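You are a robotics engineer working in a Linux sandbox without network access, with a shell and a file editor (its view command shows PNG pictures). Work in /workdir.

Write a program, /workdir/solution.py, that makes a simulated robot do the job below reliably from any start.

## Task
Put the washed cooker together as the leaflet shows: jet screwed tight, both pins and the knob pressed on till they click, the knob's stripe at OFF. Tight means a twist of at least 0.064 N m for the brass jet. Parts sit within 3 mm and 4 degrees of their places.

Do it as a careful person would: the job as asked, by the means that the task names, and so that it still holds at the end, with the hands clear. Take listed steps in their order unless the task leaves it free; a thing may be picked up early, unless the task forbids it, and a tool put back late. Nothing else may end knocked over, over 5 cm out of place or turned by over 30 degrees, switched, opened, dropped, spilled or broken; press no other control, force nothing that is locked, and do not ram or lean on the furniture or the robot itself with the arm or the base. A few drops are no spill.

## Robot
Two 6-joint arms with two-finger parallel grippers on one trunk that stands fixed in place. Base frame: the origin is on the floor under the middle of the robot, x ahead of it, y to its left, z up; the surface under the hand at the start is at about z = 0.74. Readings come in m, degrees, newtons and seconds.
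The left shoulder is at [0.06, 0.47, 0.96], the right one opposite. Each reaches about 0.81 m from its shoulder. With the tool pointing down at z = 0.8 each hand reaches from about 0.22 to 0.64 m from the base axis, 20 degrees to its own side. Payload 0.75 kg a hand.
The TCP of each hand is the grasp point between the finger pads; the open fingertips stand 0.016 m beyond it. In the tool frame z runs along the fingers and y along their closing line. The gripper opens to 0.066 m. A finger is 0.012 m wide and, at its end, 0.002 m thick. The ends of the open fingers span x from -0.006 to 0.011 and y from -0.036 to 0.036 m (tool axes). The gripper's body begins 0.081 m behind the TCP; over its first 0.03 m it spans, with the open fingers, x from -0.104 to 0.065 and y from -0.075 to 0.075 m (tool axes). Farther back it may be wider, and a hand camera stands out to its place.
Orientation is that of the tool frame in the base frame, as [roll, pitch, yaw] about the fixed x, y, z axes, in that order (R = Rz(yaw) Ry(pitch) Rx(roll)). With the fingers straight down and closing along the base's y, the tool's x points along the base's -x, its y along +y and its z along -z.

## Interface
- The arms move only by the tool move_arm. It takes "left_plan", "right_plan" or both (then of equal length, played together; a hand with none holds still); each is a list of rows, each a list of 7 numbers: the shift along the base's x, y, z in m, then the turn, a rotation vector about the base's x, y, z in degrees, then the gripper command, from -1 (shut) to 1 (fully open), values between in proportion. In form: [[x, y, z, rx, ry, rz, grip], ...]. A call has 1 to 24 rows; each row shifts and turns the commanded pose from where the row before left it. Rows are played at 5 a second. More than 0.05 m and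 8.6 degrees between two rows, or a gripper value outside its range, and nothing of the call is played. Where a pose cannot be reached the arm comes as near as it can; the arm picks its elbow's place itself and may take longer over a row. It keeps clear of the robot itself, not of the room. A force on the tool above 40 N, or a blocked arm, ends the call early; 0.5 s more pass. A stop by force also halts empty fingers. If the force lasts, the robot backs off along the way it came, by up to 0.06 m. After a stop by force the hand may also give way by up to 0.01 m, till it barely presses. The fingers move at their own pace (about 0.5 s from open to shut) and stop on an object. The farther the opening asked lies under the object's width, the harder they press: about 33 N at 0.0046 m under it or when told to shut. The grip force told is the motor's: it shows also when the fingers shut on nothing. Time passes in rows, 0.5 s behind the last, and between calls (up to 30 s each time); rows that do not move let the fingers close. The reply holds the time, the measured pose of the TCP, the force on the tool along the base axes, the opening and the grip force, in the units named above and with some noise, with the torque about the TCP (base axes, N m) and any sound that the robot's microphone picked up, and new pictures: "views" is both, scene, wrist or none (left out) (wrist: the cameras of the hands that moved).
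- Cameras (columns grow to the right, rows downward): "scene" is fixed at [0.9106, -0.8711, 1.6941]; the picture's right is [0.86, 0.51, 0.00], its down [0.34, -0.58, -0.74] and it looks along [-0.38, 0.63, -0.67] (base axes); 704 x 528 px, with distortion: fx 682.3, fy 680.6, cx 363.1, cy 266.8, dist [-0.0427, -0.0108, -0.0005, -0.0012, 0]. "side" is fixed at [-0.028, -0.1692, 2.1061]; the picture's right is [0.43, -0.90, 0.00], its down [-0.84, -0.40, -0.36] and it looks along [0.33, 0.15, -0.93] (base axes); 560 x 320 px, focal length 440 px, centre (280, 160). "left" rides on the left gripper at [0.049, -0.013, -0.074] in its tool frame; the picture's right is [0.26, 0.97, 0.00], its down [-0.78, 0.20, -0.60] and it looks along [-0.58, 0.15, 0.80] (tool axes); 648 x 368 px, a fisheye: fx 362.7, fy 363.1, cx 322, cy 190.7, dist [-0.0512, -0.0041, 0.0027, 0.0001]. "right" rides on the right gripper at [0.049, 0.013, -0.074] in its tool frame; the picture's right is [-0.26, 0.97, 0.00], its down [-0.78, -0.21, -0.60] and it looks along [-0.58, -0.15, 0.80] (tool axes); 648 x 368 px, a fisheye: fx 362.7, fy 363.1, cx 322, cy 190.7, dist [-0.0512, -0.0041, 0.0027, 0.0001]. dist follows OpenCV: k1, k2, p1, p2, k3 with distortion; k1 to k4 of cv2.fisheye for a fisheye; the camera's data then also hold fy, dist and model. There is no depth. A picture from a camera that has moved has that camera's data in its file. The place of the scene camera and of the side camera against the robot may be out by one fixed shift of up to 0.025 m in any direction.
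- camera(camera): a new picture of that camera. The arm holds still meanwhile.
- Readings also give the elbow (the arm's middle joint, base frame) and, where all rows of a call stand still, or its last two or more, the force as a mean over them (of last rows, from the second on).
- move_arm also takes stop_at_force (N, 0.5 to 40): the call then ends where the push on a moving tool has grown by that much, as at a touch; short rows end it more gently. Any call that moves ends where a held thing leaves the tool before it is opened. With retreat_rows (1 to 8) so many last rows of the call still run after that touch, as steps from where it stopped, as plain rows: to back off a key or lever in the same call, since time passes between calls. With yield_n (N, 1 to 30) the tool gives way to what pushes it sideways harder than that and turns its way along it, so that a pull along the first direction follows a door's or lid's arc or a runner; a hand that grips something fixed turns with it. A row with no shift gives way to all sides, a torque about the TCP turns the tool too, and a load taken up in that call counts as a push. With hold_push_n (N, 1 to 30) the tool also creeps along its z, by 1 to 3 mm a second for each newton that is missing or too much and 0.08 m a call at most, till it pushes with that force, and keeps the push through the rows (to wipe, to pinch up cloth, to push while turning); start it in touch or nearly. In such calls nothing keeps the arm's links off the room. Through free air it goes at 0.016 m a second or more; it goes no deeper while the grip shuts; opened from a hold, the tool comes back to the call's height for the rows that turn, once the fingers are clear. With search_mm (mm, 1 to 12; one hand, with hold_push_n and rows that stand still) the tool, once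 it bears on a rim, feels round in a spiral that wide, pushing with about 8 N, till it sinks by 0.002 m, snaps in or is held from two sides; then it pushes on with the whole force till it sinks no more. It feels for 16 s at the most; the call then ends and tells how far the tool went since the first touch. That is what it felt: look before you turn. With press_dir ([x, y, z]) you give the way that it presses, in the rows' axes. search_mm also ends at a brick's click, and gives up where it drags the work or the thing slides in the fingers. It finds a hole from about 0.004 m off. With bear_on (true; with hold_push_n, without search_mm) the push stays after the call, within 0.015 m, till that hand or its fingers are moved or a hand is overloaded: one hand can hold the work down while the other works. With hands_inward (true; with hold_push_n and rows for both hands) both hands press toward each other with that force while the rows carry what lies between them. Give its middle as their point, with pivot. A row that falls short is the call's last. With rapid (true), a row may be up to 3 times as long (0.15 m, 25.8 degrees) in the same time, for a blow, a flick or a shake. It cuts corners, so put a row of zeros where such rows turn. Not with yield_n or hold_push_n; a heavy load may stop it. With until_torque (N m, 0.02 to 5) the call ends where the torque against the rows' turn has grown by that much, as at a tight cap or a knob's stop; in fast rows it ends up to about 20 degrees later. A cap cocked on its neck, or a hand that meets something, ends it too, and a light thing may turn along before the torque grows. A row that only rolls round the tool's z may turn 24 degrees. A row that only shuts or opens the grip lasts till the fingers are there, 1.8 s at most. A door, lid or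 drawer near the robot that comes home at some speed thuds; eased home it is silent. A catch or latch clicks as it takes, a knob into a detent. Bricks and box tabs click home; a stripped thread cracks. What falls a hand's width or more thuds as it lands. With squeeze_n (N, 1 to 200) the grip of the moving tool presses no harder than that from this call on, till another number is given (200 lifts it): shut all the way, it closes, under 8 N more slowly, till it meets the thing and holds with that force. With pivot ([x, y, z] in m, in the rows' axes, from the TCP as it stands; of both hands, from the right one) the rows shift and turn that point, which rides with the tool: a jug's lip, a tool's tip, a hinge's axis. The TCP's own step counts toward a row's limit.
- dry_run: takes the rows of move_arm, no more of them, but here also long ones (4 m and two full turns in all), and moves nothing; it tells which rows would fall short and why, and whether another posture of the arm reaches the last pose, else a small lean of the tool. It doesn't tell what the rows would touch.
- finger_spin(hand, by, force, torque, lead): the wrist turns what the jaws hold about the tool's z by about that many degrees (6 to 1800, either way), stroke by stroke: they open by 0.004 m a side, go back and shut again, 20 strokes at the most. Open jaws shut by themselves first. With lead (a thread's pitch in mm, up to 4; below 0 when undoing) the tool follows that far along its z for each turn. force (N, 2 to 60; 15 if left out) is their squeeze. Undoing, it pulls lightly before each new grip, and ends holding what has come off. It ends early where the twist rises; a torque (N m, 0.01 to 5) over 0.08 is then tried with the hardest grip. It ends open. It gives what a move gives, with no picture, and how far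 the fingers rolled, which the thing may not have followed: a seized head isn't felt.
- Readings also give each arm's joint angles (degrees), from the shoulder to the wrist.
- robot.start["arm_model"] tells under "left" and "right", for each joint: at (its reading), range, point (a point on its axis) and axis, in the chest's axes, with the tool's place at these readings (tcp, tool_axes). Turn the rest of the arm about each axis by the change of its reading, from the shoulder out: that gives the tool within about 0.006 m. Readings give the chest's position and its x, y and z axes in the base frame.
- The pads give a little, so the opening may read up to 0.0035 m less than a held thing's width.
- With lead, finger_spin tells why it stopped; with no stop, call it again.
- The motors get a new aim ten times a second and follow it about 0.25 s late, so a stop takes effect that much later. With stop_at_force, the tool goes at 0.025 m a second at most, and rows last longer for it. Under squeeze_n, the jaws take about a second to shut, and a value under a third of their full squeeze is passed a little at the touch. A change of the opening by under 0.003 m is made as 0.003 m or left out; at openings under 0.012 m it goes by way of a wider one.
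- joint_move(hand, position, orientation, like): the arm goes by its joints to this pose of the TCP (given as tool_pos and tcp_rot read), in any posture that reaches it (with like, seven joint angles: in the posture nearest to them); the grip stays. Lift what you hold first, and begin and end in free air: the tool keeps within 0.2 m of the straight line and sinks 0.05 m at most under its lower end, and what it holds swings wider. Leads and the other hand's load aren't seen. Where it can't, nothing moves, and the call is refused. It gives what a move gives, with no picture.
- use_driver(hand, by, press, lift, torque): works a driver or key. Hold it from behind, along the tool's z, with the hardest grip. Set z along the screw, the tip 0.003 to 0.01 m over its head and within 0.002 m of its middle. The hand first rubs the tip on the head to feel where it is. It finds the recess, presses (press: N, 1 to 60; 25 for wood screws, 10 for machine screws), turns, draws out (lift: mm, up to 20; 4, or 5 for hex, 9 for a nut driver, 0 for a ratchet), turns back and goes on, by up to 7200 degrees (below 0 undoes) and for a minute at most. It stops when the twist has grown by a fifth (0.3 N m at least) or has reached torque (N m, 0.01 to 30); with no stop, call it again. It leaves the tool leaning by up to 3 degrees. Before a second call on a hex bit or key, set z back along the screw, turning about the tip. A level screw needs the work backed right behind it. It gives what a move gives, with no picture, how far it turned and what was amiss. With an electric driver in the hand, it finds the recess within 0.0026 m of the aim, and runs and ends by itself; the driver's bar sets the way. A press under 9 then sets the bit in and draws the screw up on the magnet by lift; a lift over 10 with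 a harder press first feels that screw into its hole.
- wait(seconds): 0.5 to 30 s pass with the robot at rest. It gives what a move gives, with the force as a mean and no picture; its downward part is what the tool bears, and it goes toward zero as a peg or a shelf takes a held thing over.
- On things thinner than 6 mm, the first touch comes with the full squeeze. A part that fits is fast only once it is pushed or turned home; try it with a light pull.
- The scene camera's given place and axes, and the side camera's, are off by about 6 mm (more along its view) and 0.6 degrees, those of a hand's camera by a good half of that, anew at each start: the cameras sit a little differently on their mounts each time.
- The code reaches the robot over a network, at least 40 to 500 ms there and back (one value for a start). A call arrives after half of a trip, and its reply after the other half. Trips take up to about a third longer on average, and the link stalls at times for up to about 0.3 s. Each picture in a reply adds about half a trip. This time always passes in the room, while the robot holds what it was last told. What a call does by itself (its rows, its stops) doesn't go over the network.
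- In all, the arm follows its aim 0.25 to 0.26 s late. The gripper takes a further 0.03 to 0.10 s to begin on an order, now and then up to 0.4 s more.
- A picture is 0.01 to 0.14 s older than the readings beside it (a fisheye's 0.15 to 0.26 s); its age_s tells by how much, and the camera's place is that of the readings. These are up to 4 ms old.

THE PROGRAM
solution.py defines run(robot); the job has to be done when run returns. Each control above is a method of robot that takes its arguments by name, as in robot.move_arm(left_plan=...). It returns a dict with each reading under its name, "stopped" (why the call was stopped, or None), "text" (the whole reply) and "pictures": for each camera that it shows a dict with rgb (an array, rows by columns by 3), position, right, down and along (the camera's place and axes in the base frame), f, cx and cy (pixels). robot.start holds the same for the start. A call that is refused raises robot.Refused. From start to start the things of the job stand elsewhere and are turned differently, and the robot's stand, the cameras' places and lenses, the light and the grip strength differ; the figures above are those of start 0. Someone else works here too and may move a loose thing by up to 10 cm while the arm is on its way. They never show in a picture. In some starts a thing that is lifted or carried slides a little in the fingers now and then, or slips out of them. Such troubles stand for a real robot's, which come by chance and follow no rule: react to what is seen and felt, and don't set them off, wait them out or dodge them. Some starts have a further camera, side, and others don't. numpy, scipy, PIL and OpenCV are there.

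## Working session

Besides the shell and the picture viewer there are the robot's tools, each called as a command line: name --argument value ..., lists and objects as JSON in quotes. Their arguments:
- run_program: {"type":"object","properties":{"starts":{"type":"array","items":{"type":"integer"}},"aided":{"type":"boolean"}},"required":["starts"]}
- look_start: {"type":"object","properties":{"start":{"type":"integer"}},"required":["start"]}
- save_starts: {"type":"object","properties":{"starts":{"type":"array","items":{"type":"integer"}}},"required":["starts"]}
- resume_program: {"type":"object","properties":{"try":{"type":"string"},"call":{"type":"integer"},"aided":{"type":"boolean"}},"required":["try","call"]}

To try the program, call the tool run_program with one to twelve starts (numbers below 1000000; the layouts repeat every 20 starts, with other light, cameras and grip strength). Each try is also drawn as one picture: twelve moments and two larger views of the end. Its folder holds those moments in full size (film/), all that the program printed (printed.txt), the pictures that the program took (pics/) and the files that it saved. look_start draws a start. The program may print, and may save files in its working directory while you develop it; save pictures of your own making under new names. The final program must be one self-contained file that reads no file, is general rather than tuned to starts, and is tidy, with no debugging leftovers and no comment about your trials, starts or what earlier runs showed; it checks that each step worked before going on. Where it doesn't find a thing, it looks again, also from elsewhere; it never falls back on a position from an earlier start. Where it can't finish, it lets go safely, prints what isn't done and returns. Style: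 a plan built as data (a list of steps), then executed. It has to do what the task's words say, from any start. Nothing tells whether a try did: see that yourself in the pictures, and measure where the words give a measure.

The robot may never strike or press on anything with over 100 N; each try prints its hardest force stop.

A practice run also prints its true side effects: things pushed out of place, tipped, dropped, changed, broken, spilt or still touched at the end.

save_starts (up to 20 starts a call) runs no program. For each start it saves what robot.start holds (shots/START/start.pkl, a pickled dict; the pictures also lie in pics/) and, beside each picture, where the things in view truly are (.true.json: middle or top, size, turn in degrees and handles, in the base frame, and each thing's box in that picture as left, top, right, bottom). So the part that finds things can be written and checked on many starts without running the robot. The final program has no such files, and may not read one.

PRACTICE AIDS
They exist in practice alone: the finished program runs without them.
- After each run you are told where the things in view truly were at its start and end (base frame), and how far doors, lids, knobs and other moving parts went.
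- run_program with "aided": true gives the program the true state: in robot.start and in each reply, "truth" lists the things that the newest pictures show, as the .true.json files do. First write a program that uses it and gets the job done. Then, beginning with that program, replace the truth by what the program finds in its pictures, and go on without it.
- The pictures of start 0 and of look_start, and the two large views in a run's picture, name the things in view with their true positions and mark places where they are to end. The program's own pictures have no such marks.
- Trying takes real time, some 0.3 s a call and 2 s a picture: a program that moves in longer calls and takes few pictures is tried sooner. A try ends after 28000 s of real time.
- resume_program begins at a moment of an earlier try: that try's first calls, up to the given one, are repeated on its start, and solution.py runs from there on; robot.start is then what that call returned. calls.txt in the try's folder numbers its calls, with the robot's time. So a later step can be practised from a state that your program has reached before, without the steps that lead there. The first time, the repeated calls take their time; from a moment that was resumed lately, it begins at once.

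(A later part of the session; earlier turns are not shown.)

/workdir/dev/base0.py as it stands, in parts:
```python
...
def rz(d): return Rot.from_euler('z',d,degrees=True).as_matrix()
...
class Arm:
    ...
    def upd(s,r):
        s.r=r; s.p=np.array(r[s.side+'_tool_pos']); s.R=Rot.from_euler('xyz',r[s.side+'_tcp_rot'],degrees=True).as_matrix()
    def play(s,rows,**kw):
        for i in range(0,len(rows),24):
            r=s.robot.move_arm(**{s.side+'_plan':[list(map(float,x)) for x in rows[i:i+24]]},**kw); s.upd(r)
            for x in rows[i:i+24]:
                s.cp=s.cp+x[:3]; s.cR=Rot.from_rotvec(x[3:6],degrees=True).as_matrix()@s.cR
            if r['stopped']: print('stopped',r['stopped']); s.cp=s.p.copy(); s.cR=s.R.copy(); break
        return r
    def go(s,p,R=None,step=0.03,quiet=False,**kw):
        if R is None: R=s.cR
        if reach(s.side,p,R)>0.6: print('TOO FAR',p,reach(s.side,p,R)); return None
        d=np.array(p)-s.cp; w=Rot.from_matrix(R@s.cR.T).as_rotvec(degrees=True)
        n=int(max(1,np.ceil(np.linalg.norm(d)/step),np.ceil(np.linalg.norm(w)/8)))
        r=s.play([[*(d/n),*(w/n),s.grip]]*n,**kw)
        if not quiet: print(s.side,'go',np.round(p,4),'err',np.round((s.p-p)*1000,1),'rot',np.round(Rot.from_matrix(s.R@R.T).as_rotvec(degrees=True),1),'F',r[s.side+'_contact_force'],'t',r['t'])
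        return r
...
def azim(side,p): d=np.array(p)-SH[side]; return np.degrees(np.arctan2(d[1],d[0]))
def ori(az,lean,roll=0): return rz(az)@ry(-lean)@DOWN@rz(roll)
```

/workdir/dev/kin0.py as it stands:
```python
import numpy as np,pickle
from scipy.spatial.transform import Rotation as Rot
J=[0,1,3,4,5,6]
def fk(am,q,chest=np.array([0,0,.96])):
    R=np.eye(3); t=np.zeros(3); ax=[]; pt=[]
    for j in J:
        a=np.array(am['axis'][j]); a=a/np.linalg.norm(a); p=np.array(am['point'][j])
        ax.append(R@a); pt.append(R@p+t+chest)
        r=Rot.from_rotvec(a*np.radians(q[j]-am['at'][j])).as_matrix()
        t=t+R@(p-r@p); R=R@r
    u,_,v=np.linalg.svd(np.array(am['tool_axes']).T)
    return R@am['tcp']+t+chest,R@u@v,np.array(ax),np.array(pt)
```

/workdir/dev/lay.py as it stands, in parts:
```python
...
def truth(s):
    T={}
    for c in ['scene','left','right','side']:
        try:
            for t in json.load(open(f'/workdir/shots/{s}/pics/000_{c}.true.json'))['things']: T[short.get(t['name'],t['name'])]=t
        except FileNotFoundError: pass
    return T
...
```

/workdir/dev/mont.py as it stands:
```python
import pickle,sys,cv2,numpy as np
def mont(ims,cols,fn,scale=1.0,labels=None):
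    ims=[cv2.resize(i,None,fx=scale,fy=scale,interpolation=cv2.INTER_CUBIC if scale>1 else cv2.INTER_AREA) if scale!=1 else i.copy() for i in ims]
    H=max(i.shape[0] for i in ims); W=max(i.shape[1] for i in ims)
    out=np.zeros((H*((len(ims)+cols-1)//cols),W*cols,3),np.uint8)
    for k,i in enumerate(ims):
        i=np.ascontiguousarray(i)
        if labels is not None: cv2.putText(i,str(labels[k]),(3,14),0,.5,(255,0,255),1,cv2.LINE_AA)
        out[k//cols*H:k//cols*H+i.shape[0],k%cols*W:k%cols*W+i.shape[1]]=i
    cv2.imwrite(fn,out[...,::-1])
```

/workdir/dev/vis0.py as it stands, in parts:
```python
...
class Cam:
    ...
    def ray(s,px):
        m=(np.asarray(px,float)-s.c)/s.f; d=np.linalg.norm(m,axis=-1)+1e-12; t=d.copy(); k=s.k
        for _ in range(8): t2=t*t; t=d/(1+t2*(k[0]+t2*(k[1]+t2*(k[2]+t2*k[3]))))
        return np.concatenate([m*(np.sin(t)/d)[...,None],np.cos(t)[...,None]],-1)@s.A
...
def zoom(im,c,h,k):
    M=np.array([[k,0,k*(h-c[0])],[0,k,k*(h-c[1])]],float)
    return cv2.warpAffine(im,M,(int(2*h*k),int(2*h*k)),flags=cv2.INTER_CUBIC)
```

```bash
cd /workdir; cat > dev/jx.py <<'E'
def ik(am,p,R,q):
    q=np.array(q,float)
    for _ in range(12):
        pf,Rf,ax,pt=fk(am,q); e=np.r_[p-pf,Rot.from_matrix(R@Rf.T).as_rotvec()]
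        Jm=np.r_[np.cross(ax,pf-pt).T,ax.T]; q[J]+=np.degrees(np.linalg.solve(Jm,e))
    return q
def jplay(A,am,us,**kw):
    p,R=A.cp,A.cR; rows=[]
    for u in us:
        pn,Rn,_,_=fk(am,u); rows.append([*(pn-p),*Rot.from_matrix(Rn@R.T).as_rotvec(degrees=True),A.grip]); p,R=pn,Rn
    return A.play(rows,**kw)
DATA=[]
def rec(A,am,tag):
    q=A.r[A.side+'_joint angles']; qc=ik(am,A.cp,A.cR,q); qm=ik(am,A.p,A.R,q); pf,Rf,ax,pt=fk(am,qm); Jm=np.r_[np.cross(ax,pf-pt).T,ax.T]
    DATA.append(dict(tag=tag,t=A.r['t'],u=qc[J],q=qm[J],qr=np.array(q)[J],p=A.p,tau=Jm.T@np.r_[A.r[A.side+'_contact_force'],A.r[A.side+'_torque']]))
    return qc,qm
E
cat dev/base0.py dev/kin0.py dev/jx.py > solution.py; cat >> solution.py <<'E'
def run(robot):
    R=Arm(robot,'right'); am=robot.start['arm_model']['right']
    p0=np.array([0.42,-0.06,0.93]); Rt=ori(azim('right',p0),15)
    R.go(p0,Rt,quiet=True); u0,_=rec(R,am,'start')
    for k,(j,amp) in enumerate(zip(J,(2,2.2,2.2,3,1.5,3))):
        for a in np.r_[np.linspace(0,1,11)[1:],np.linspace(1,-1,21)[1:],np.linspace(-1,0,6)[1:]]:
            u=u0.copy(); u[j]+=a*amp; jplay(R,am,[u]); rec(R,am,k)
    pickle.dump(DATA,open('data.pkl','wb'))
E
cat > dev/plot.py <<'E'
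import numpy as np,cv2
def plot(series,W=420,H=320,title=''):
    im=np.full((H,W,3),255,np.uint8); X=np.concatenate([s[0] for s in series]); Y=np.concatenate([s[1] for s in series])
    x0,x1,y0,y1=X.min(),X.max()+1e-9,Y.min(),Y.max()+1e-9
    for (x,y),c in zip(series,[(200,0,0),(0,0,200),(0,150,0),(200,0,200),(0,150,150),(150,150,0)]*3):
        P=np.c_[40+(np.array(x)-x0)/(x1-x0)*(W-50),H-22-(np.array(y)-y0)/(y1-y0)*(H-44)].astype(int)
        cv2.polylines(im,[P],False,c,1,cv2.LINE_AA)
        for p in P: cv2.circle(im,tuple(int(a) for a in p),2,c,-1)
    for t,p in ((f'{x0:.2f}',(35,H-6)),(f'{x1:.2f}',(W-50,H-6)),(f'{y0:.2f}',(0,H-22)),(f'{y1:.2f}',(0,26)),(title,(W//3,12))): cv2.putText(im,t,p,0,.4,(0,0,0),1,cv2.LINE_AA)
    return im
E
```

```text
(no output)
```

run_program --starts '[9]'

```text
start 9: the program ran to its end; ended at 192 s after 211 calls; force stops 0; side effects: none; picture: runs/008_start9/film.png
truly, at the start (base frame, m): spare cooker body middle [0.431, -0.029, 0.785], turned -92.0 degrees; mixing tube middle [0.487, -0.427, 0.761], turned 0.0 degrees; burner head middle [0.302, -0.244, 0.755], turned -90.0 degrees; brass burner crown middle [0.302, -0.346, 0.754], turned -90.0 degrees; burner cap middle [0.355, -0.431, 0.751], turned -90.0 degrees; drip ring middle [0.472, -0.294, 0.753], turned -90.0 degrees; spare pan support middle [0.467, 0.284, 0.774], turned -88.0 degrees; knob collar middle [0.292, 0.364, 0.748], turned -88.0 degrees; brass jet middle [0.44, -0.433, 0.754], turned 90.0 degrees; spare cooker knob middle [0.295, 0.29, 0.756], turned -88.0 degrees; spark pin middle [0.3, 0.181, 0.765], turned 92.0 degrees; flame sensor middle [0.298, 0.221, 0.765], turned 92.0 degrees; pin block middle [0.299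, 0.201, 0.75], turned -88.0 degrees; pan support tray middle [0.413, 0.281, 0.747], turned -88.0 degrees; burner tray middle [0.41, -0.33, 0.747], turned -90.0 degrees; cooker leaflet middle [0.718, -0.049, 0.873], turned -92.0 degrees
truly, at the end (base frame, m): spare cooker body middle [0.431, -0.029, 0.785], turned -92.0 degrees; mixing tube middle [0.487, -0.427, 0.761], turned 0.0 degrees; burner head middle [0.302, -0.244, 0.755], turned -90.0 degrees; brass burner crown middle [0.302, -0.346, 0.754], turned -90.0 degrees; burner cap middle [0.355, -0.431, 0.751], turned -90.0 degrees; drip ring middle [0.472, -0.294, 0.753], turned -90.0 degrees; spare pan support middle [0.467, 0.284, 0.774], turned -88.0 degrees; knob collar middle [0.292, 0.364, 0.748], turned -88.0 degrees; brass jet middle [0.44, -0.433, 0.754], turned 90.0 degrees; spare cooker knob middle [0.295, 0.29, 0.756], turned -88.0 degrees; spark pin middle [0.3, 0.181, 0.765], turned 92.0 degrees; flame sensor middle [0.298, 0.221, 0.765], turned 92.0 degrees; cooker leaflet middle [0.718, -0.049, 0.873], turned -92.0 degrees; pin block middle [0.299, 0.201, 0.75], turned -88.0 degrees; burner tray middle [0.41, -0.33, 0.747], turned -90.0 degrees; pan support tray middle [0.413, 0.281, 0.747], turned -88.0 degrees
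```

```bash
cd /workdir/dev; python3 - <<'E'
import pickle,glob
from plot import *; from mont import mont
D=pickle.load(open(glob.glob('../runs/008*/data.pkl')[0],'rb'))
ims=[]
for k in range(6):
    d=[x for x in D if x['tag']==k]; u=np.array([x['u'][k] for x in d]); q=np.array([x['q'][k] for x in d]); tau=np.array([x['tau'][k] for x in d])
    ims.append(plot([(u-D[0]['u'][k],q-D[0]['u'][k])],title=f'joint {k}: q vs u'))
    e=np.array([x['u'][k]-x['q'][k] for x in D]); t=np.array([x['tau'][k] for x in D]); c=np.polyfit(e,t,1)
    print(k,'tau per deg',c.round(3),'kp',round(c[0]*57.3,1),'res',np.std(t-np.polyval(c,e)).round(3),'range',(u-q).min().round(2),(u-q).max().round(2))
mont(ims,3,'../tmp/a.png')
E
```

```text
0 tau per deg [-0.595  0.265] kp -34.1 res 0.299 range -0.03 0.88
1 tau per deg [-0.754  0.091] kp -43.2 res 0.577 range -1.34 0.65
2 tau per deg [-0.033  0.112] kp -1.9 res 1.298 range -0.97 -0.17
3 tau per deg [-0.162 -0.211] kp -9.3 res 0.106 range -1.78 -0.95
4 tau per deg [-1.241 -0.002] kp -71.1 res 0.703 range -0.56 0.57
5 tau per deg [-0.081  0.085] kp -4.6 res 0.048 range 0.39 1.77
```

View /workdir/tmp/a.png

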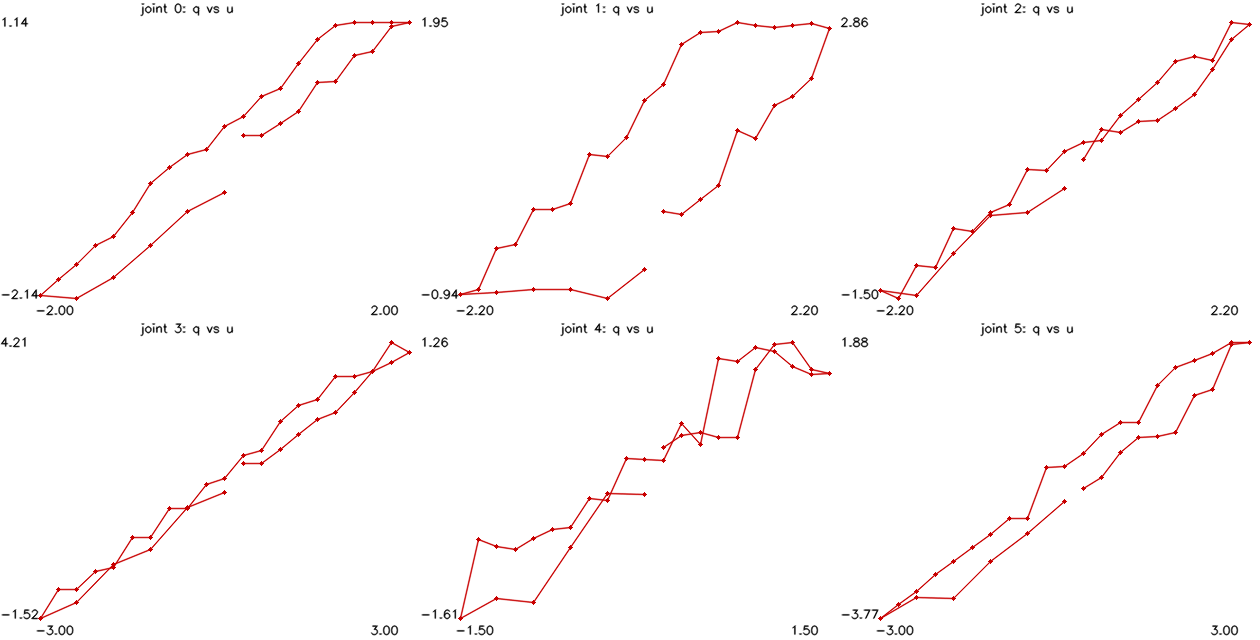

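```bash
cd /workdir; cat > dev/jx.py <<'E'
def jac(am,q):
    pf,Rf,ax,pt=fk(am,q); return pf,Rf,np.r_[np.cross(ax,pf-pt).T,ax.T]
def ik(am,p,R,q):
    q=np.array(q,float)
    for _ in range(12):
        pf,Rf,Jm=jac(am,q); e=np.r_[p-pf,Rot.from_matrix(R@Rf.T).as_rotvec()]
        q[J]+=np.degrees(np.linalg.solve(Jm,e))
    return q
def qmeas(A,am):
    q=np.array(A.r[A.side+'_joint angles'],float); pf,Rf,Jm=jac(am,q); w=np.r_[[1/0.00005]*3,[1/np.radians(.04)]*3]
    e=np.r_[A.p-pf,Rot.from_matrix(A.R@Rf.T).as_rotvec()]
    M=np.r_[Jm*w[:,None],np.eye(6)/np.radians(.04)]; q[J]+=np.degrees(np.linalg.lstsq(M,np.r_[e*w,np.zeros(6)],rcond=None)[0]); return q
def jplay(A,am,us,**kw):
    p,R=A.cp,A.cR; rows=[]
    for u in us:
        pn,Rn,_,_=fk(am,u); rows.append([*(pn-p),*Rot.from_matrix(Rn@R.T).as_rotvec(degrees=True),A.grip]); p,R=pn,Rn
    return A.play(rows,**kw)
DATA=[]
def rec(A,am,tag):
    qm=qmeas(A,am); qc=ik(am,A.cp,A.cR,qm)
    DATA.append(dict(tag=tag,t=A.r['t'],u=qc[J],q=qm[J],p=A.p,cp=A.cp,F=A.r.get(A.side+'_mean force',A.r[A.side+'_contact_force']),T=A.r[A.side+'_torque']))
    return qc,qm
E
cat dev/base0.py dev/kin0.py dev/jx.py > solution.py; cat >> solution.py <<'E'
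def run(robot):
    R=Arm(robot,'right'); am=robot.start['arm_model']['right']; f=open('id.txt','w')
    np.set_printoptions(suppress=True,linewidth=200,precision=2,floatmode='fixed',sign=' ')
    print(robot.dry_run(right_plan=[[0.01,0,0,0,0,0,1],[0.3,0,0,0,0,0,1]]),file=f)
    p0=np.array([0.36,-0.2,0.97]); Rt=ori(azim('right',p0),15)
    r=robot.joint_move(hand='right',position=list(p0),orientation=list(Rot.from_matrix(Rt).as_euler('xyz',degrees=True))); R.upd(r); R.cp=p0; R.cR=Rt
    print(r['text'][:60],[k for k in r if 'left' not in k and 'right' not in k],file=f); u,q=rec(R,am,'jm'); print('jm',(q-u)[J],file=f)
    back=np.array([1.5,-2.5,0,-1.5,1.2,1.2,1.6])
    for p0,lean in (([0.42,-0.06,0.87],10),([0.52,0.02,0.87],35),([0.40,-0.38,0.80],0),([0.42,-0.06,0.87],10)):
        p0=np.array(p0); Rt=ori(azim('right',p0),lean)
        R.go(R.cp*[1,1,0]+[0,0,0.92],quiet=True);R.go(p0*[1,1,0]+[0,0,0.92],Rt,quiet=True); R.go(p0+[0,0,.01],Rt,quiet=True); u,q=rec(R,am,'a'); qs=ik(am,p0,Rt,q); u=qs.copy()
        for i in range(6):
            jplay(R,am,[u+back,u+back,u+back,u,u]); u,q=rec(R,am,'ilc'); print('ilc',(R.p-p0)*1000,'q-q*',(q-qs)[J],'u-q',(u-q)[J],file=f); u=u+(qs-q)
        for i in range(2):
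            R.play([[0]*6+[1]]*10); print('wait',(R.p-p0)*1000,file=f)
    R.grip=-1
    for lean,p0 in ((0,[0.35,-0.03,0.85]),(30,[0.38,0.05,0.85])):
        p0=np.array(p0); Rt=ori(azim('right',p0),lean); R.go(p0+[0,0,.03],Rt,quiet=True); R.go(p0,quiet=True)
        for i in range(16):
            R.play([[0,0,-0.002,0,0,0,-1]]*2+[[0]*6+[-1]]*3); u,q=rec(R,am,'press'); print('press',(R.cp-p0)*1000,(R.p-p0)*1000,'u-q',(u-q)[J],DATA[-1]['F'],DATA[-1]['T'],file=f)
            if R.r['stopped'] or DATA[-1]['F'][2]>22: break
        R.go(p0+[0,0,.04],quiet=True)
    pickle.dump(DATA,open('data.pkl','wb'))
E
```

```text
(no output)
```

run_program --starts '[9]'

```text
start 9: the program crashed; ended at 27 s after 18 calls; force stops 0; side effects: none; picture: runs/009_start9/film.png
truly, at the start (base frame, m): spare cooker body middle [0.431, -0.029, 0.785], turned -92.0 degrees; mixing tube middle [0.487, -0.427, 0.761], turned 0.0 degrees; burner head middle [0.302, -0.244, 0.755], turned -90.0 degrees; brass burner crown middle [0.302, -0.346, 0.754], turned -90.0 degrees; burner cap middle [0.355, -0.431, 0.751], turned -90.0 degrees; drip ring middle [0.472, -0.294, 0.753], turned -90.0 degrees; spare pan support middle [0.467, 0.284, 0.774], turned -88.0 degrees; knob collar middle [0.292, 0.364, 0.748], turned -88.0 degrees; brass jet middle [0.44, -0.433, 0.754], turned 90.0 degrees; spare cooker knob middle [0.295, 0.29, 0.756], turned -88.0 degrees; spark pin middle [0.3, 0.181, 0.765], turned 92.0 degrees; flame sensor middle [0.298, 0.221, 0.765], turned 92.0 degrees; pin block middle [0.299, 0.201, 0.75], turned -88.0 degrees; pan support tray middle [0.413, 0.281, 0.747], turned -88.0 degrees; burner tray middle [0.41, -0.33, 0.747], turned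 -90.0 degrees; cooker leaflet middle [0.718, -0.049, 0.873], turned -92.0 degrees
truly, at the end (base frame, m): spare cooker body middle [0.431, -0.029, 0.785], turned -92.0 degrees; mixing tube middle [0.487, -0.427, 0.761], turned 0.0 degrees; burner head middle [0.302, -0.244, 0.755], turned -90.0 degrees; brass burner crown middle [0.302, -0.346, 0.754], turned -90.0 degrees; burner cap middle [0.355, -0.431, 0.751], turned -90.0 degrees; drip ring middle [0.472, -0.294, 0.753], turned -90.0 degrees; spare pan support middle [0.467, 0.284, 0.774], turned -88.0 degrees; knob collar middle [0.292, 0.364, 0.748], turned -88.0 degrees; brass jet middle [0.44, -0.433, 0.754], turned 90.0 degrees; spare cooker knob middle [0.295, 0.29, 0.756], turned -88.0 degrees; spark pin middle [0.3, 0.181, 0.765], turned 92.0 degrees; flame sensor middle [0.298, 0.221, 0.765], turned 92.0 degrees; cooker leaflet middle [0.718, -0.049, 0.873], turned -92.0 degrees; pin block middle [0.299, 0.201, 0.75], turned -88.0 degrees; pan support tray middle [0.413, 0.281, 0.747], turned -88.0 degrees; burner tray middle [0.41, -0.33, 0.747], turned -90.0 degrees
Traceback (most recent call last):
  File "solution.py", line 89, in run
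    jplay(R,am,[u+back,u+back,u+back,u,u]); u,q=rec(R,am,'ilc'); print('ilc',(R.p-p0)*1000,'q-q*',(q-qs)[J],'u-q',(u-q)[J],file=f); u=u+(qs-q)
    ~~~~~^^^^^^^^^^^^^^^^^^^^^^^^^^^^^^^^^
  File "solution.py", line 71, in jplay
    return A.play(rows,**kw)
           ~~~~~~^^^^^^^^^^^
  File "solution.py", line 17, in play
    r=s.robot.move_arm(**{s.side+'_plan':[list(map(float,x)) for x in rows[i:i+24]]},**kw); s.upd(r)
Refused: row 1 steps farther than a row can; nothing moved
```

```bash
cd /workdir; cat runs/009*/id.txt | cut -c1-400
```

```text
{'stopped': None, 'text': 'right hand would fall short: row 2 (row 2: the arm is stretched; short by 0.177 m and 0.0 degrees; no clear posture reaches the last pose from here)', 'right hand would fall short': 'row 2 (row 2: the arm is stretched; short by 0.177 m and 0.0 degrees; no clear posture reaches the last pose from here)', 'pictures': {}}
t: 1.7
left_tool_pos: [0.3095, 0.1722, 1.0607]
left_tcp_rot: ['stopped', 'text', 't', 'chest position', 'chest axes', 'pictures']
jm [ 0.34  1.36  0.23 -0.18  0.02  0.62]
ilc [-3.30  0.30 -5.20] q-q* [ 0.28  0.43  0.20 -0.01  0.06  0.27] u-q [-0.28 -0.43 -0.20  0.01 -0.06 -0.27]
ilc [-0.90 -2.90 -3.20] q-q* [-0.17 -0.25  1.09  0.12 -0.72 -0.13] u-q [-0.12 -0.18 -1.28 -0.11  0.66 -0.14]
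ilc [-0.30  1.50  1.50] q-q* [ 0.11  0.10 -0.49  0.05  0.41  0.17] u-q [-0.23 -0.28 -0.79 -0.16  0.24 -0.31]
ilc [ 0.70  0.90  1.60] q-q* [-0.02  0.03 -0.36  0.07  0.19 -0.15] u-q [-0.21 -0.31 -0.43 -0.23  0.05 -0.16]
ilc [-1.70  0.80 -1.10] q-q* [ 0.16  0.00  0.22  0.09 -0.18  0.04] u-q [-0.37 -0.31 -0.65 -0.33  0.23 -0.20]
ilc [ 1.70  0.40 -0.20] q-q* [-0.01  0.34 -0.58 -0.29  0.29  0.44] u-q [-0.36 -0.65 -0.07 -0.03 -0.06 -0.64]
wait [ 1.60  0.10 -0.90]
wait [ 1.70  0.00 -1.40]
ilc [-3.60  0.00 -8.40] q-q* [ 0.27  0.52  0.31 -0.21  0.10  0.55] u-q [-0.27 -0.52 -0.31  0.21 -0.10 -0.55]
```

```bash
cd /workdir; cat dev/base0.py dev/kin0.py dev/jx.py > solution.py; cat >> solution.py <<'E'
def run(robot):
    R=Arm(robot,'right'); am=robot.start['arm_model']['right']; f=open('id.txt','w')
    np.set_printoptions(suppress=True,linewidth=200,precision=2,floatmode='fixed',sign=' ')
    p0=np.array([0.40,-0.09,0.92]); Rt=ori(azim('right',p0),15)
    r=robot.joint_move(hand='right',position=list(p0),orientation=list(Rot.from_matrix(Rt).as_euler('xyz',degrees=True))); R.upd(r); R.cp=p0; R.cR=Rt
    u0,q=rec(R,am,'jm')
    for k,(j,amp) in enumerate(zip(J[:5],(1.0,1.6,1.2,1.2,1.2))):
        for rep in range(2):
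            for a in np.r_[np.linspace(-1,1,26),np.linspace(1,-1,14)[1:]]:
                u=u0.copy(); u[j]+=a*amp; jplay(R,am,[u]); rec(R,am,(k,rep))
        jplay(R,am,[u0])
    R.grip=-1
    for lean,p0 in ((0,[0.35,-0.03,0.85]),(30,[0.38,0.05,0.85])):
        p0=np.array(p0); Rt=ori(azim('right',p0),lean); R.go(p0+[0,0,.03],Rt,quiet=True); R.go(p0,quiet=True)
        for i in range(18):
            R.play([[0,0,-0.002,0,0,0,-1]]*2+[[0]*6+[-1]]*3); u,q=rec(R,am,'press'); print('press',(R.cp-p0)*1000,(R.p-p0)*1000,'u-q',(u-q)[J],DATA[-1]['F'],DATA[-1]['T'],file=f)
            if R.r['stopped'] or DATA[-1]['F'][2]>22: break
        R.go(p0+[0,0,.04],quiet=True)
    pickle.dump(DATA,open('data.pkl','wb'))
E
```

```text
(no output)
```

run_program --starts '[9]'

```text
start 9: the program ran to its end; ended at 398 s after 423 calls; force stops 0; side effects: none; picture: runs/010_start9/film.png
truly, at the start (base frame, m): spare cooker body middle [0.431, -0.029, 0.785], turned -92.0 degrees; mixing tube middle [0.487, -0.427, 0.761], turned 0.0 degrees; burner head middle [0.302, -0.244, 0.755], turned -90.0 degrees; brass burner crown middle [0.302, -0.346, 0.754], turned -90.0 degrees; burner cap middle [0.355, -0.431, 0.751], turned -90.0 degrees; drip ring middle [0.472, -0.294, 0.753], turned -90.0 degrees; spare pan support middle [0.467, 0.284, 0.774], turned -88.0 degrees; knob collar middle [0.292, 0.364, 0.748], turned -88.0 degrees; brass jet middle [0.44, -0.433, 0.754], turned 90.0 degrees; spare cooker knob middle [0.295, 0.29, 0.756], turned -88.0 degrees; spark pin middle [0.3, 0.181, 0.765], turned 92.0 degrees; flame sensor middle [0.298, 0.221, 0.765], turned 92.0 degrees; pin block middle [0.299, 0.201, 0.75], turned -88.0 degrees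; pan support tray middle [0.413, 0.281, 0.747], turned -88.0 degrees; burner tray middle [0.41, -0.33, 0.747], turned -90.0 degrees; cooker leaflet middle [0.718, -0.049, 0.873], turned -92.0 degrees
truly, at the end (base frame, m): spare cooker body middle [0.431, -0.029, 0.785], turned -92.0 degrees; mixing tube middle [0.487, -0.427, 0.761], turned 0.0 degrees; burner head middle [0.302, -0.244, 0.755], turned -90.0 degrees; brass burner crown middle [0.302, -0.346, 0.754], turned -90.0 degrees; burner cap middle [0.355, -0.431, 0.751], turned -90.0 degrees; drip ring middle [0.472, -0.294, 0.753], turned -90.0 degrees; spare pan support middle [0.467, 0.284, 0.774], turned -88.0 degrees; knob collar middle [0.292, 0.364, 0.748], turned -88.0 degrees; brass jet middle [0.44, -0.433, 0.754], turned 90.0 degrees; spare cooker knob middle [0.295, 0.29, 0.756], turned -88.0 degrees; spark pin middle [0.3, 0.181, 0.765], turned 92.0 degrees; flame sensor middle [0.298, 0.221, 0.765], turned 92.0 degrees; pin block middle [0.299, 0.201, 0.75], turned -88.0 degrees; pan support tray middle [0.413, 0.281, 0.747], turned -88.0 degrees; cooker leaflet middle [0.718, -0.049, 0.873], turned -92.0 degrees; burner tray middle [0.41, -0.33, 0.747], turned -90.0 degrees
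```

```bash
cd /workdir/dev; cat ../runs/010*/id.txt | cut -c1-170; python3 - <<'E'
import pickle,glob
from plot import *; from mont import mont
D=pickle.load(open(glob.glob('../runs/010*/data.pkl')[0],'rb'))
ims=[]
for k in range(5):
    ims.append(plot([([x['u'][k]-D[0]['u'][k] for x in D if x['tag']==(k,r)],[x['q'][k]-D[0]['u'][k] for x in D if x['tag']==(k,r)]) for r in range(2)],title=f'joint {k}: q vs u'))
mont(ims,3,'../tmp/a.png')
E
```

```text
press [ 0.00  0.00 -4.00] [ 0.60 -1.10 -7.30] u-q [ 0.12 -0.91  1.02 -0.00 -1.17  0.33] [0.45, 1.04, 2.26] [-0.08, 0.0, 0.0]
press [ 0.00  0.00 -8.00] [  0.70  -0.50 -12.10] u-q [ 0.10 -1.06  1.15 -0.01 -1.10  0.32] [0.19, 0.36, 2.56] [-0.09, 0.01, -0.02]
press [  0.00   0.00 -12.00] [  0.90  -0.50 -16.40] u-q [ 0.11 -1.11  1.19 -0.01 -1.10  0.33] [0.13, 0.63, 2.32] [-0.09, 0.02, 0.01]
press [  0.00   0.00 -16.00] [  0.90  -0.50 -20.30] u-q [ 0.11 -1.13  1.24 -0.01 -1.15  0.33] [0.62, 0.57, 2.51] [-0.06, -0.02, 0.0]
press [  0.00   0.00 -20.00] [  0.80  -0.60 -22.60] u-q [ 0.11 -0.94  1.23 -0.01 -1.30  0.33] [1.17, 1.11, 6.96] [-0.1, 0.03, 0.0]
press [  0.00   0.00 -24.00] [  0.80  -0.50 -22.70] u-q [ 0.11 -0.61  1.41 -0.01 -1.78  0.33] [0.81, 1.19, 11.76] [-0.22, 0.08, 0.0]
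press [  0.00   0.00 -28.00] [  1.40   0.20 -22.70] u-q [ 0.12 -0.24  1.54 -0.01 -1.97  0.33] [0.23, -0.14, 15.39] [-0.28, 0.14, 0.01]
press [  0.00   0.00 -32.00] [  1.90   1.10 -22.70] u-q [ 0.11  0.16  1.61 -0.01 -2.07  0.33] [-0.94, -1.14, 18.12] [-0.28, 0.17, -0.01]
press [  0.00   0.00 -36.00] [  2.40   1.80 -22.70] u-q [ 0.11  0.54  1.71 -0.01 -2.26  0.33] [-1.63, -2.69, 20.81] [-0.34, 0.22, -0.04]
press [  0.00   0.00 -40.00] [  2.70   2.20 -22.70] u-q [ 0.12  0.91  1.85 -0.01 -2.61  0.33] [-5.82, -8.59, 24.15] [-0.34, 0.18, -0.02]
press [ 0.00  0.00 -4.00] [ 2.60 -1.50 -9.20] u-q [ 0.31 -1.00  1.23 -0.14 -1.44  0.33] [0.83, 1.03, 2.71] [-0.09, 0.06, -0.02]
press [ 0.00  0.00 -8.00] [  2.30  -2.10 -14.00] u-q [ 0.31 -0.95  0.98 -0.14 -1.25  0.33] [0.54, 0.81, 2.51] [-0.1, 0.03, 0.0]
press [  0.00   0.00 -12.00] [  2.20  -2.20 -16.60] u-q [ 0.31 -0.75  0.87 -0.14 -1.25  0.33] [0.21, 0.55, 3.78] [-0.13, 0.09, -0.02]
press [  0.00   0.00 -16.00] [  2.80  -0.90 -16.70] u-q [ 0.29 -0.45  0.94 -0.15 -1.11  0.33] [-0.83, -2.03, 6.97] [-0.15, 0.12, -0.03]
press [  0.00   0.00 -20.00] [  3.50   0.20 -16.60] u-q [ 0.30 -0.10  0.97 -0.15 -1.00  0.33] [-0.58, -0.87, 9.57] [-0.19, 0.1, -0.03]
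press [  0.00   0.00 -24.00] [  3.90   1.40 -16.60] u-q [ 0.26  0.20  1.13 -0.12 -1.11  0.35] [-2.22, -3.92, 11.68] [-0.19, 0.15, -0.09]
press [  0.00   0.00 -28.00] [  4.60   2.20 -16.70] u-q [ 0.28  0.54  1.17 -0.11 -1.12  0.35] [-3.77, -6.46, 15.0] [-0.23, 0.14, -0.01]
press [  0.00   0.00 -32.00] [  5.30   3.40 -16.80] u-q [ 0.27  0.84  1.28 -0.11 -1.11  0.35] [-5.11, -9.14, 17.81] [-0.25, 0.15, -0.01]
press [  0.00   0.00 -36.00] [  6.10   5.00 -16.60] u-q [ 0.26  1.14  1.40 -0.12 -0.99  0.34] [-4.43, -7.92, 18.94] [-0.26, 0.16, -0.02]
press [  0.00   0.00 -40.00] [  6.80   6.10 -16.80] u-q [ 0.26  1.44  1.49 -0.12 -0.97  0.35] [-3.61, -6.54, 20.56] [-0.27, 0.22, -0.02]
press [  0.00   0.00 -44.00] [  7.60   7.10 -16.70] u-q [ 0.27  1.78  1.55 -0.12 -0.96  0.35] [-6.08, -9.61, 22.64] [-0.3, 0.16, -0.04]
```

View /workdir/tmp/a.png

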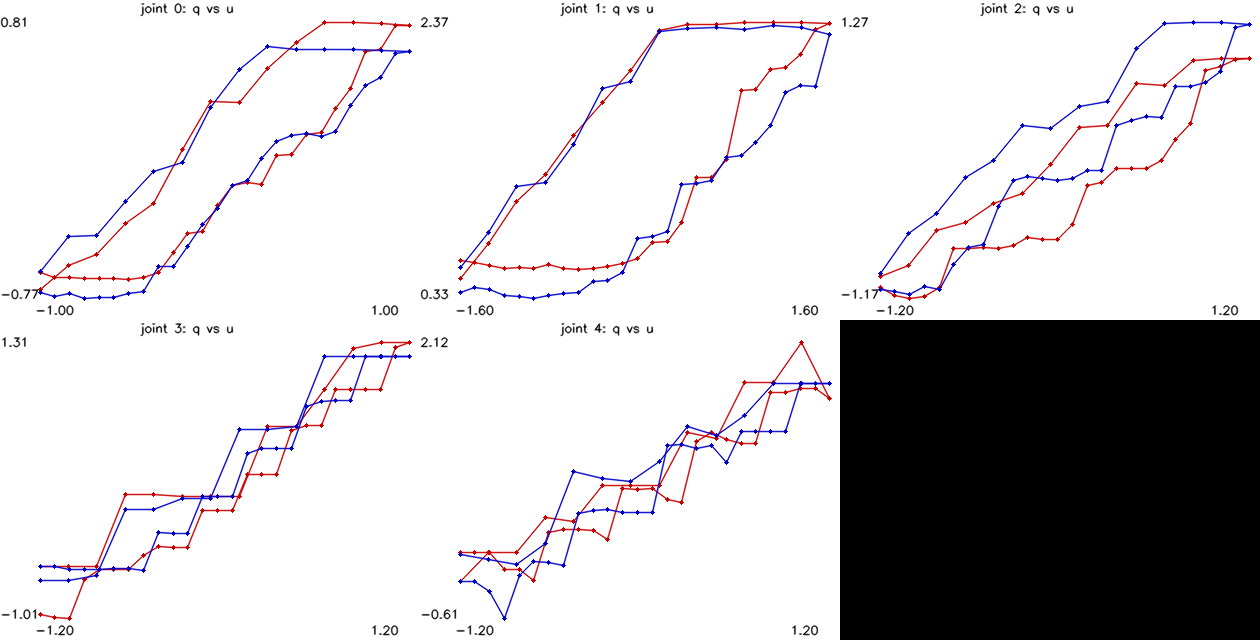

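```bash
cd /workdir
cat dev/base0.py dev/kin0.py dev/jx.py > solution.py; cat >> solution.py <<'E'
def run(robot):
    R=Arm(robot,'right'); am=robot.start['arm_model']['right']; f=open('id.txt','w')
    np.set_printoptions(suppress=True,linewidth=250,precision=1,floatmode='fixed',sign=' ')
    p0=np.array([0.47,0.0,0.89]); az=azim('right',p0); Rt=ori(az,22); B=rz(az)
    R.go(p0,Rt,quiet=True)
    def cyc(tgt,off,n):
        a=tgt+B@np.array(off)*1e-3; d1=a-R.cp; d2=tgt-a
        R.play([[*(d1/2),0,0,0,1]]*2+[[0]*6+[1]]*1+[[*(d2/n),0,0,0,1]]*n); return B.T@(R.p-tgt)*1000
    for name,off,n in (('lat slow',[0,12,20],8),('lat fast',[0,12,20],2),('vert',[0,0,20],8),('rad',[-10,12,20],8),('rad vslow',[-10,12,20],20),('out',[8,12,20],8)):
        E=np.array([cyc(p0,off,n) for i in range(6)]); print(name,'same\n',E.T,file=f)
        E=np.array([cyc(p0+B@np.array([1,1,0])*i*0.0004,off,n) for i in range(1,9)]); print(' stepped\n',E.T,file=f)
E
```

```text
(no output)
```

run_program --starts '[9]' --aided true

```text
start 9: the program ran to its end; ended at 262 s after 85 calls; force stops 0; side effects: none; picture: runs/011_start9/film.png
truly, at the start (base frame, m): spare cooker body middle [0.431, -0.029, 0.785], turned -92.0 degrees; mixing tube middle [0.487, -0.427, 0.761], turned 0.0 degrees; burner head middle [0.302, -0.244, 0.755], turned -90.0 degrees; brass burner crown middle [0.302, -0.346, 0.754], turned -90.0 degrees; burner cap middle [0.355, -0.431, 0.751], turned -90.0 degrees; drip ring middle [0.472, -0.294, 0.753], turned -90.0 degrees; spare pan support middle [0.467, 0.284, 0.774], turned -88.0 degrees; knob collar middle [0.292, 0.364, 0.748], turned -88.0 degrees; brass jet middle [0.44, -0.433, 0.754], turned 90.0 degrees; spare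 cooker knob middle [0.295, 0.29, 0.756], turned -88.0 degrees; spark pin middle [0.3, 0.181, 0.765], turned 92.0 degrees; flame sensor middle [0.298, 0.221, 0.765], turned 92.0 degrees; pin block middle [0.299, 0.201, 0.75], turned -88.0 degrees; pan support tray middle [0.413, 0.281, 0.747], turned -88.0 degrees; burner tray middle [0.41, -0.33, 0.747], turned -90.0 degrees; cooker leaflet middle [0.718, -0.049, 0.873], turned -92.0 degrees
truly, at the end (base frame, m): spare cooker body middle [0.431, -0.029, 0.785], turned -92.0 degrees; mixing tube middle [0.487, -0.427, 0.761], turned 0.0 degrees; burner head middle [0.302, -0.244, 0.755], turned -90.0 degrees; brass burner crown middle [0.302, -0.346, 0.754], turned -90.0 degrees; burner cap middle [0.355, -0.431, 0.751], turned -90.0 degrees; drip ring middle [0.472, -0.294, 0.753], turned -90.0 degrees; spare pan support middle [0.467, 0.284, 0.774], turned -88.0 degrees; knob collar middle [0.292, 0.364, 0.748], turned -88.0 degrees; brass jet middle [0.44, -0.433, 0.754], turned 90.0 degrees; spare cooker knob middle [0.295, 0.29, 0.756], turned -88.0 degrees; spark pin middle [0.3, 0.181, 0.765], turned 92.0 degrees; flame sensor middle [0.298, 0.221, 0.765], turned 92.0 degrees; cooker leaflet middle [0.718, -0.049, 0.873], turned -92.0 degrees; pin block middle [0.299, 0.201, 0.75], turned -88.0 degrees; pan support tray middle [0.413, 0.281, 0.747], turned -88.0 degrees; burner tray middle [0.41, -0.33, 0.747], turned -90.0 degrees
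```

```bash
cd /workdir; cat runs/011*/id.txt | tr -d '\n' | sed 's/\]\]/]]\n/g'
```

```text
lat slow same [[-1.5 -2.4 -3.0 -2.3 -2.7 -3.2] [ 3.7  4.6  3.2  3.4  3.5  3.5] [-0.5 -2.3 -3.6 -1.6 -3.1 -3.6]]
 stepped [[-4.0 -3.6 -4.2 -4.6 -5.4 -5.0 -5.4 -5.3] [ 3.4  3.4  4.2  2.9  3.0  3.2  3.0  2.8] [-3.3 -1.7 -2.6 -2.3 -3.8 -1.2 -1.6 -0.2]]
lat fast same [[-7.2 -6.9 -6.3 -6.2 -6.0 -7.0] [ 2.5  2.0  2.7  4.3  2.6  3.9] [-8.2 -7.4 -5.3 -5.4 -4.9 -6.7]]
 stepped [[-6.0 -5.1 -4.7 -4.6 -4.2 -4.3 -6.0 -4.8] [ 3.2  3.3  3.2  2.6  1.8  2.6  2.5  2.9] [-4.2 -0.9  0.6  1.8  3.2  3.2  0.6  2.9]]
vert same [[-4.8 -4.9 -5.8 -4.0 -4.2 -5.6] [ 3.4  3.0  2.8  2.5  2.3  2.0] [-3.7 -3.2 -4.7 -0.9 -0.7 -4.0]]
 stepped [[-5.9 -4.2 -4.9 -3.7 -4.4 -4.7 -4.0 -3.5] [ 1.5  1.0  0.6  0.2 -0.2 -0.5 -0.9 -1.2] [-3.0  1.1 -0.1  1.1  1.0  0.8  1.7  2.9]]
rad same [[-7.9 -6.4 -6.2 -5.6 -5.3 -4.1] [ 4.3  2.8  3.8  3.7  3.8  2.7] [-2.9 -3.2 -3.4 -3.3 -2.9 -2.5]]
 stepped [[-3.7 -2.8 -2.5 -1.8 -0.8 -1.1  0.5  0.6] [ 2.7  3.3  2.4  2.0  3.5  3.3  2.4  2.4] [-3.2 -5.0 -3.5 -3.8 -3.7 -3.7 -3.4 -3.6]]
rad vslow same [[ 1.6  2.2  2.4  3.2  3.8  5.7] [ 3.5  3.1  2.3  2.8  2.5  2.4] [-3.0 -2.6 -2.8 -3.1 -3.4 -3.3]]
 stepped [[ 4.5  5.1  6.0  7.0  7.8  8.0  8.8 10.0] [ 2.2  2.8  2.4  2.3  2.8  2.1  2.4  2.3] [-3.9 -3.0 -3.3 -2.7 -4.1 -4.5 -3.2 -4.0]]
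out same [[ 10.6  11.0  11.4  11.8  13.4  12.7] [  2.2   2.8   2.4   3.2   2.5   3.1] [-18.1 -19.0 -17.9 -18.5 -17.9 -17.5]]
 stepped [[ 13.1  13.8  14.2  13.9  14.6  14.6  14.6  15.8] [  2.6   2.7   2.3   3.0   3.2   2.2   2.7   2.2] [-17.5 -17.8 -18.9 -18.7 -18.1 -18.3 -19.3 -18.2]]
```

```bash
cd /workdir
cd dev; python3 - <<'E'
from vis0 import *
from lay import truth
L=pickle.load(open('../runs/007_start9/log.pkl','rb'))
print([l['open'] for l in L])
mont([L[i]['pic']['rgb'] for i in (0,2,5,6,8,11)],3,'../tmp/a.png',1)
for s in range(20):
    t=truth(s)['body']; R=Rot.from_euler('z',t['yaw']+90,degrees=True).as_matrix()[:2,:2]; b=t['centre'][:2]+R@[.0247,0]
    D=lambda p:[int(1000*np.hypot(p[0]-.06,p[1]-y)) for y in (.47,-.47)]
    print(s,'burner',D(b),'white',D(b+R@[-.037,.037]),'copper',D(b+R@[-.037,-.037]),'spindle',D(b+R@[-.13,-.088]))
E
```

```text
[0.066, 0.0499, 0.0329, 0.0161, 0.006, 0.0, 0.066, 0.0499, 0.0329, 0.017, 0.006, 0.0]
0 burner [634, 681] white [582, 688] copper [632, 629] spindle [611, 532]
1 burner [636, 672] white [583, 676] copper [637, 619] spindle [624, 520]
2 burner [647, 556] white [595, 561] copper [658, 504] spindle [662, 406]
3 burner [648, 605] white [596, 608] copper [656, 553] spindle [657, 452]
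4 burner [629, 665] white [576, 668] copper [633, 612] spindle [624, 512]
5 burner [682, 654] white [629, 654] copper [685, 601] spindle [672, 499]
6 burner [647, 630] white [595, 633] copper [653, 578] spindle [647, 477]
7 burner [630, 605] white [577, 613] copper [634, 553] spindle [626, 457]
8 burner [650, 611] white [598, 618] copper [653, 559] spindle [642, 462]
9 burner [637, 591] white [585, 598] copper [643, 539] spindle [639, 443]
10 burner [577, 622] white [525, 630] copper [586, 570] spindle [587, 474]
11 burner [597, 638] white [544, 649] copper [598, 587] spindle [584, 495]
12 burner [586, 690] white [534, 697] copper [588, 638] spindle [575, 541]
13 burner [706, 606] white [654, 605] copper [712, 554] spindle [707, 451]
14 burner [657, 625] white [605, 627] copper [663, 573] spindle [658, 472]
15 burner [594, 649] white [542, 654] copper [600, 596] spindle [596, 499]
16 burner [603, 640] white [550, 648] copper [606, 588] spindle [598, 492]
17 burner [657, 624] white [605, 623] copper [666, 572] spindle [666, 469]
18 burner [590, 669] white [590, 617] copper [643, 662] spindle [744, 632]
19 burner [618, 672] white [566, 679] copper [618, 620] spindle [601, 524]
```

View /workdir/tmp/a.png

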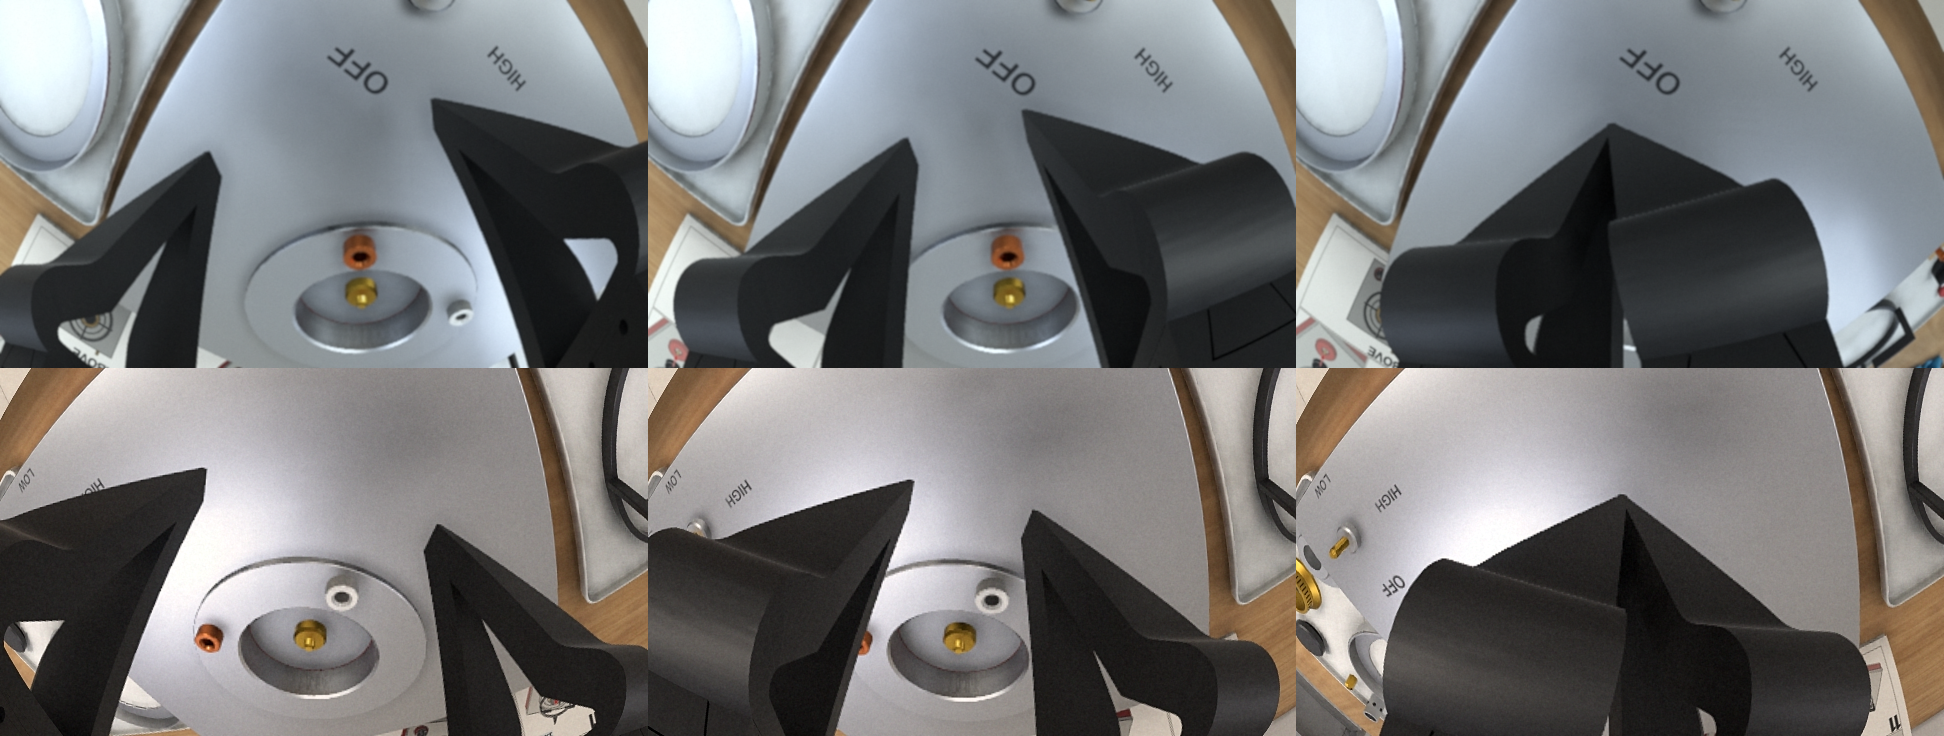

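```bash
cd /workdir/dev; cat > fing.py <<'E'
from vis0 import *
from bodyfit import search,seg
np.set_printoptions(suppress=True,linewidth=200,precision=2)
L=pickle.load(open('../runs/007_start9/log.pkl','rb'))
def toolcam(l):
    c=Cam(l['pic']); return Cam(l['pic'],l['R'].T@(c.pos-l['p']),c.A@l['R'])
# hand-picked corners (open): right cam
pts={0:{'Ai':(208,152),'Bi':(221,177),'Ao':(432,98),'Bo':(435,127)},2:{'Ai':(260,138),'Bi':(270,163),'Ao':(375,111),'Bo':(381,139)}}
for k in ('Ai','Bi','Ao','Bo'):
    M=np.zeros((3,3)); b=np.zeros(3); sg=-1 if k[1]=='i' else 1
    for i in pts:
        c=toolcam(L[i]); d=c.ray(pts[i][k]); o=c.pos-[0,sg*L[i]['open']/2,0]; Pm=np.eye(3)-np.outer(d,d); M+=Pm; b+=Pm@o
    print(k,np.linalg.solve(M,b)*1000)
print(toolcam(L[0]).pos*1000,toolcam(L[0]).A.round(4).tolist(),toolcam(L[6]).pos*1000,toolcam(L[6]).A.round(4).tolist())
ims=[]
for i in (0,6):
    for c in (((215,165),(440,115)) if i==0 else ((200,115),(432,170))): ims.append(zoom((255*(L[i]['pic']['rgb']/255.)**.55).astype(np.uint8),c,45,5))
mont(ims,4,'../tmp/a.png')
E
python3 fing.py
```

```text
Ai [ 7.58  0.48 14.27]
Bi [-2.45 -0.21 16.33]
Ao [ 6.12 -0.11 17.61]
Bo [-3.8  -0.01 18.89]
[ 48.4   12.56 -73.36] [[-0.2552, 0.9669, 0.0005], [-0.7763, -0.2046, -0.5962], [-0.5763, -0.1526, 0.8028]] [ 49.67 -12.89 -74.3 ] [[0.2576, 0.9663, -0.0004], [-0.7753, 0.2064, -0.5969], [-0.5767, 0.1541, 0.8023]]
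```

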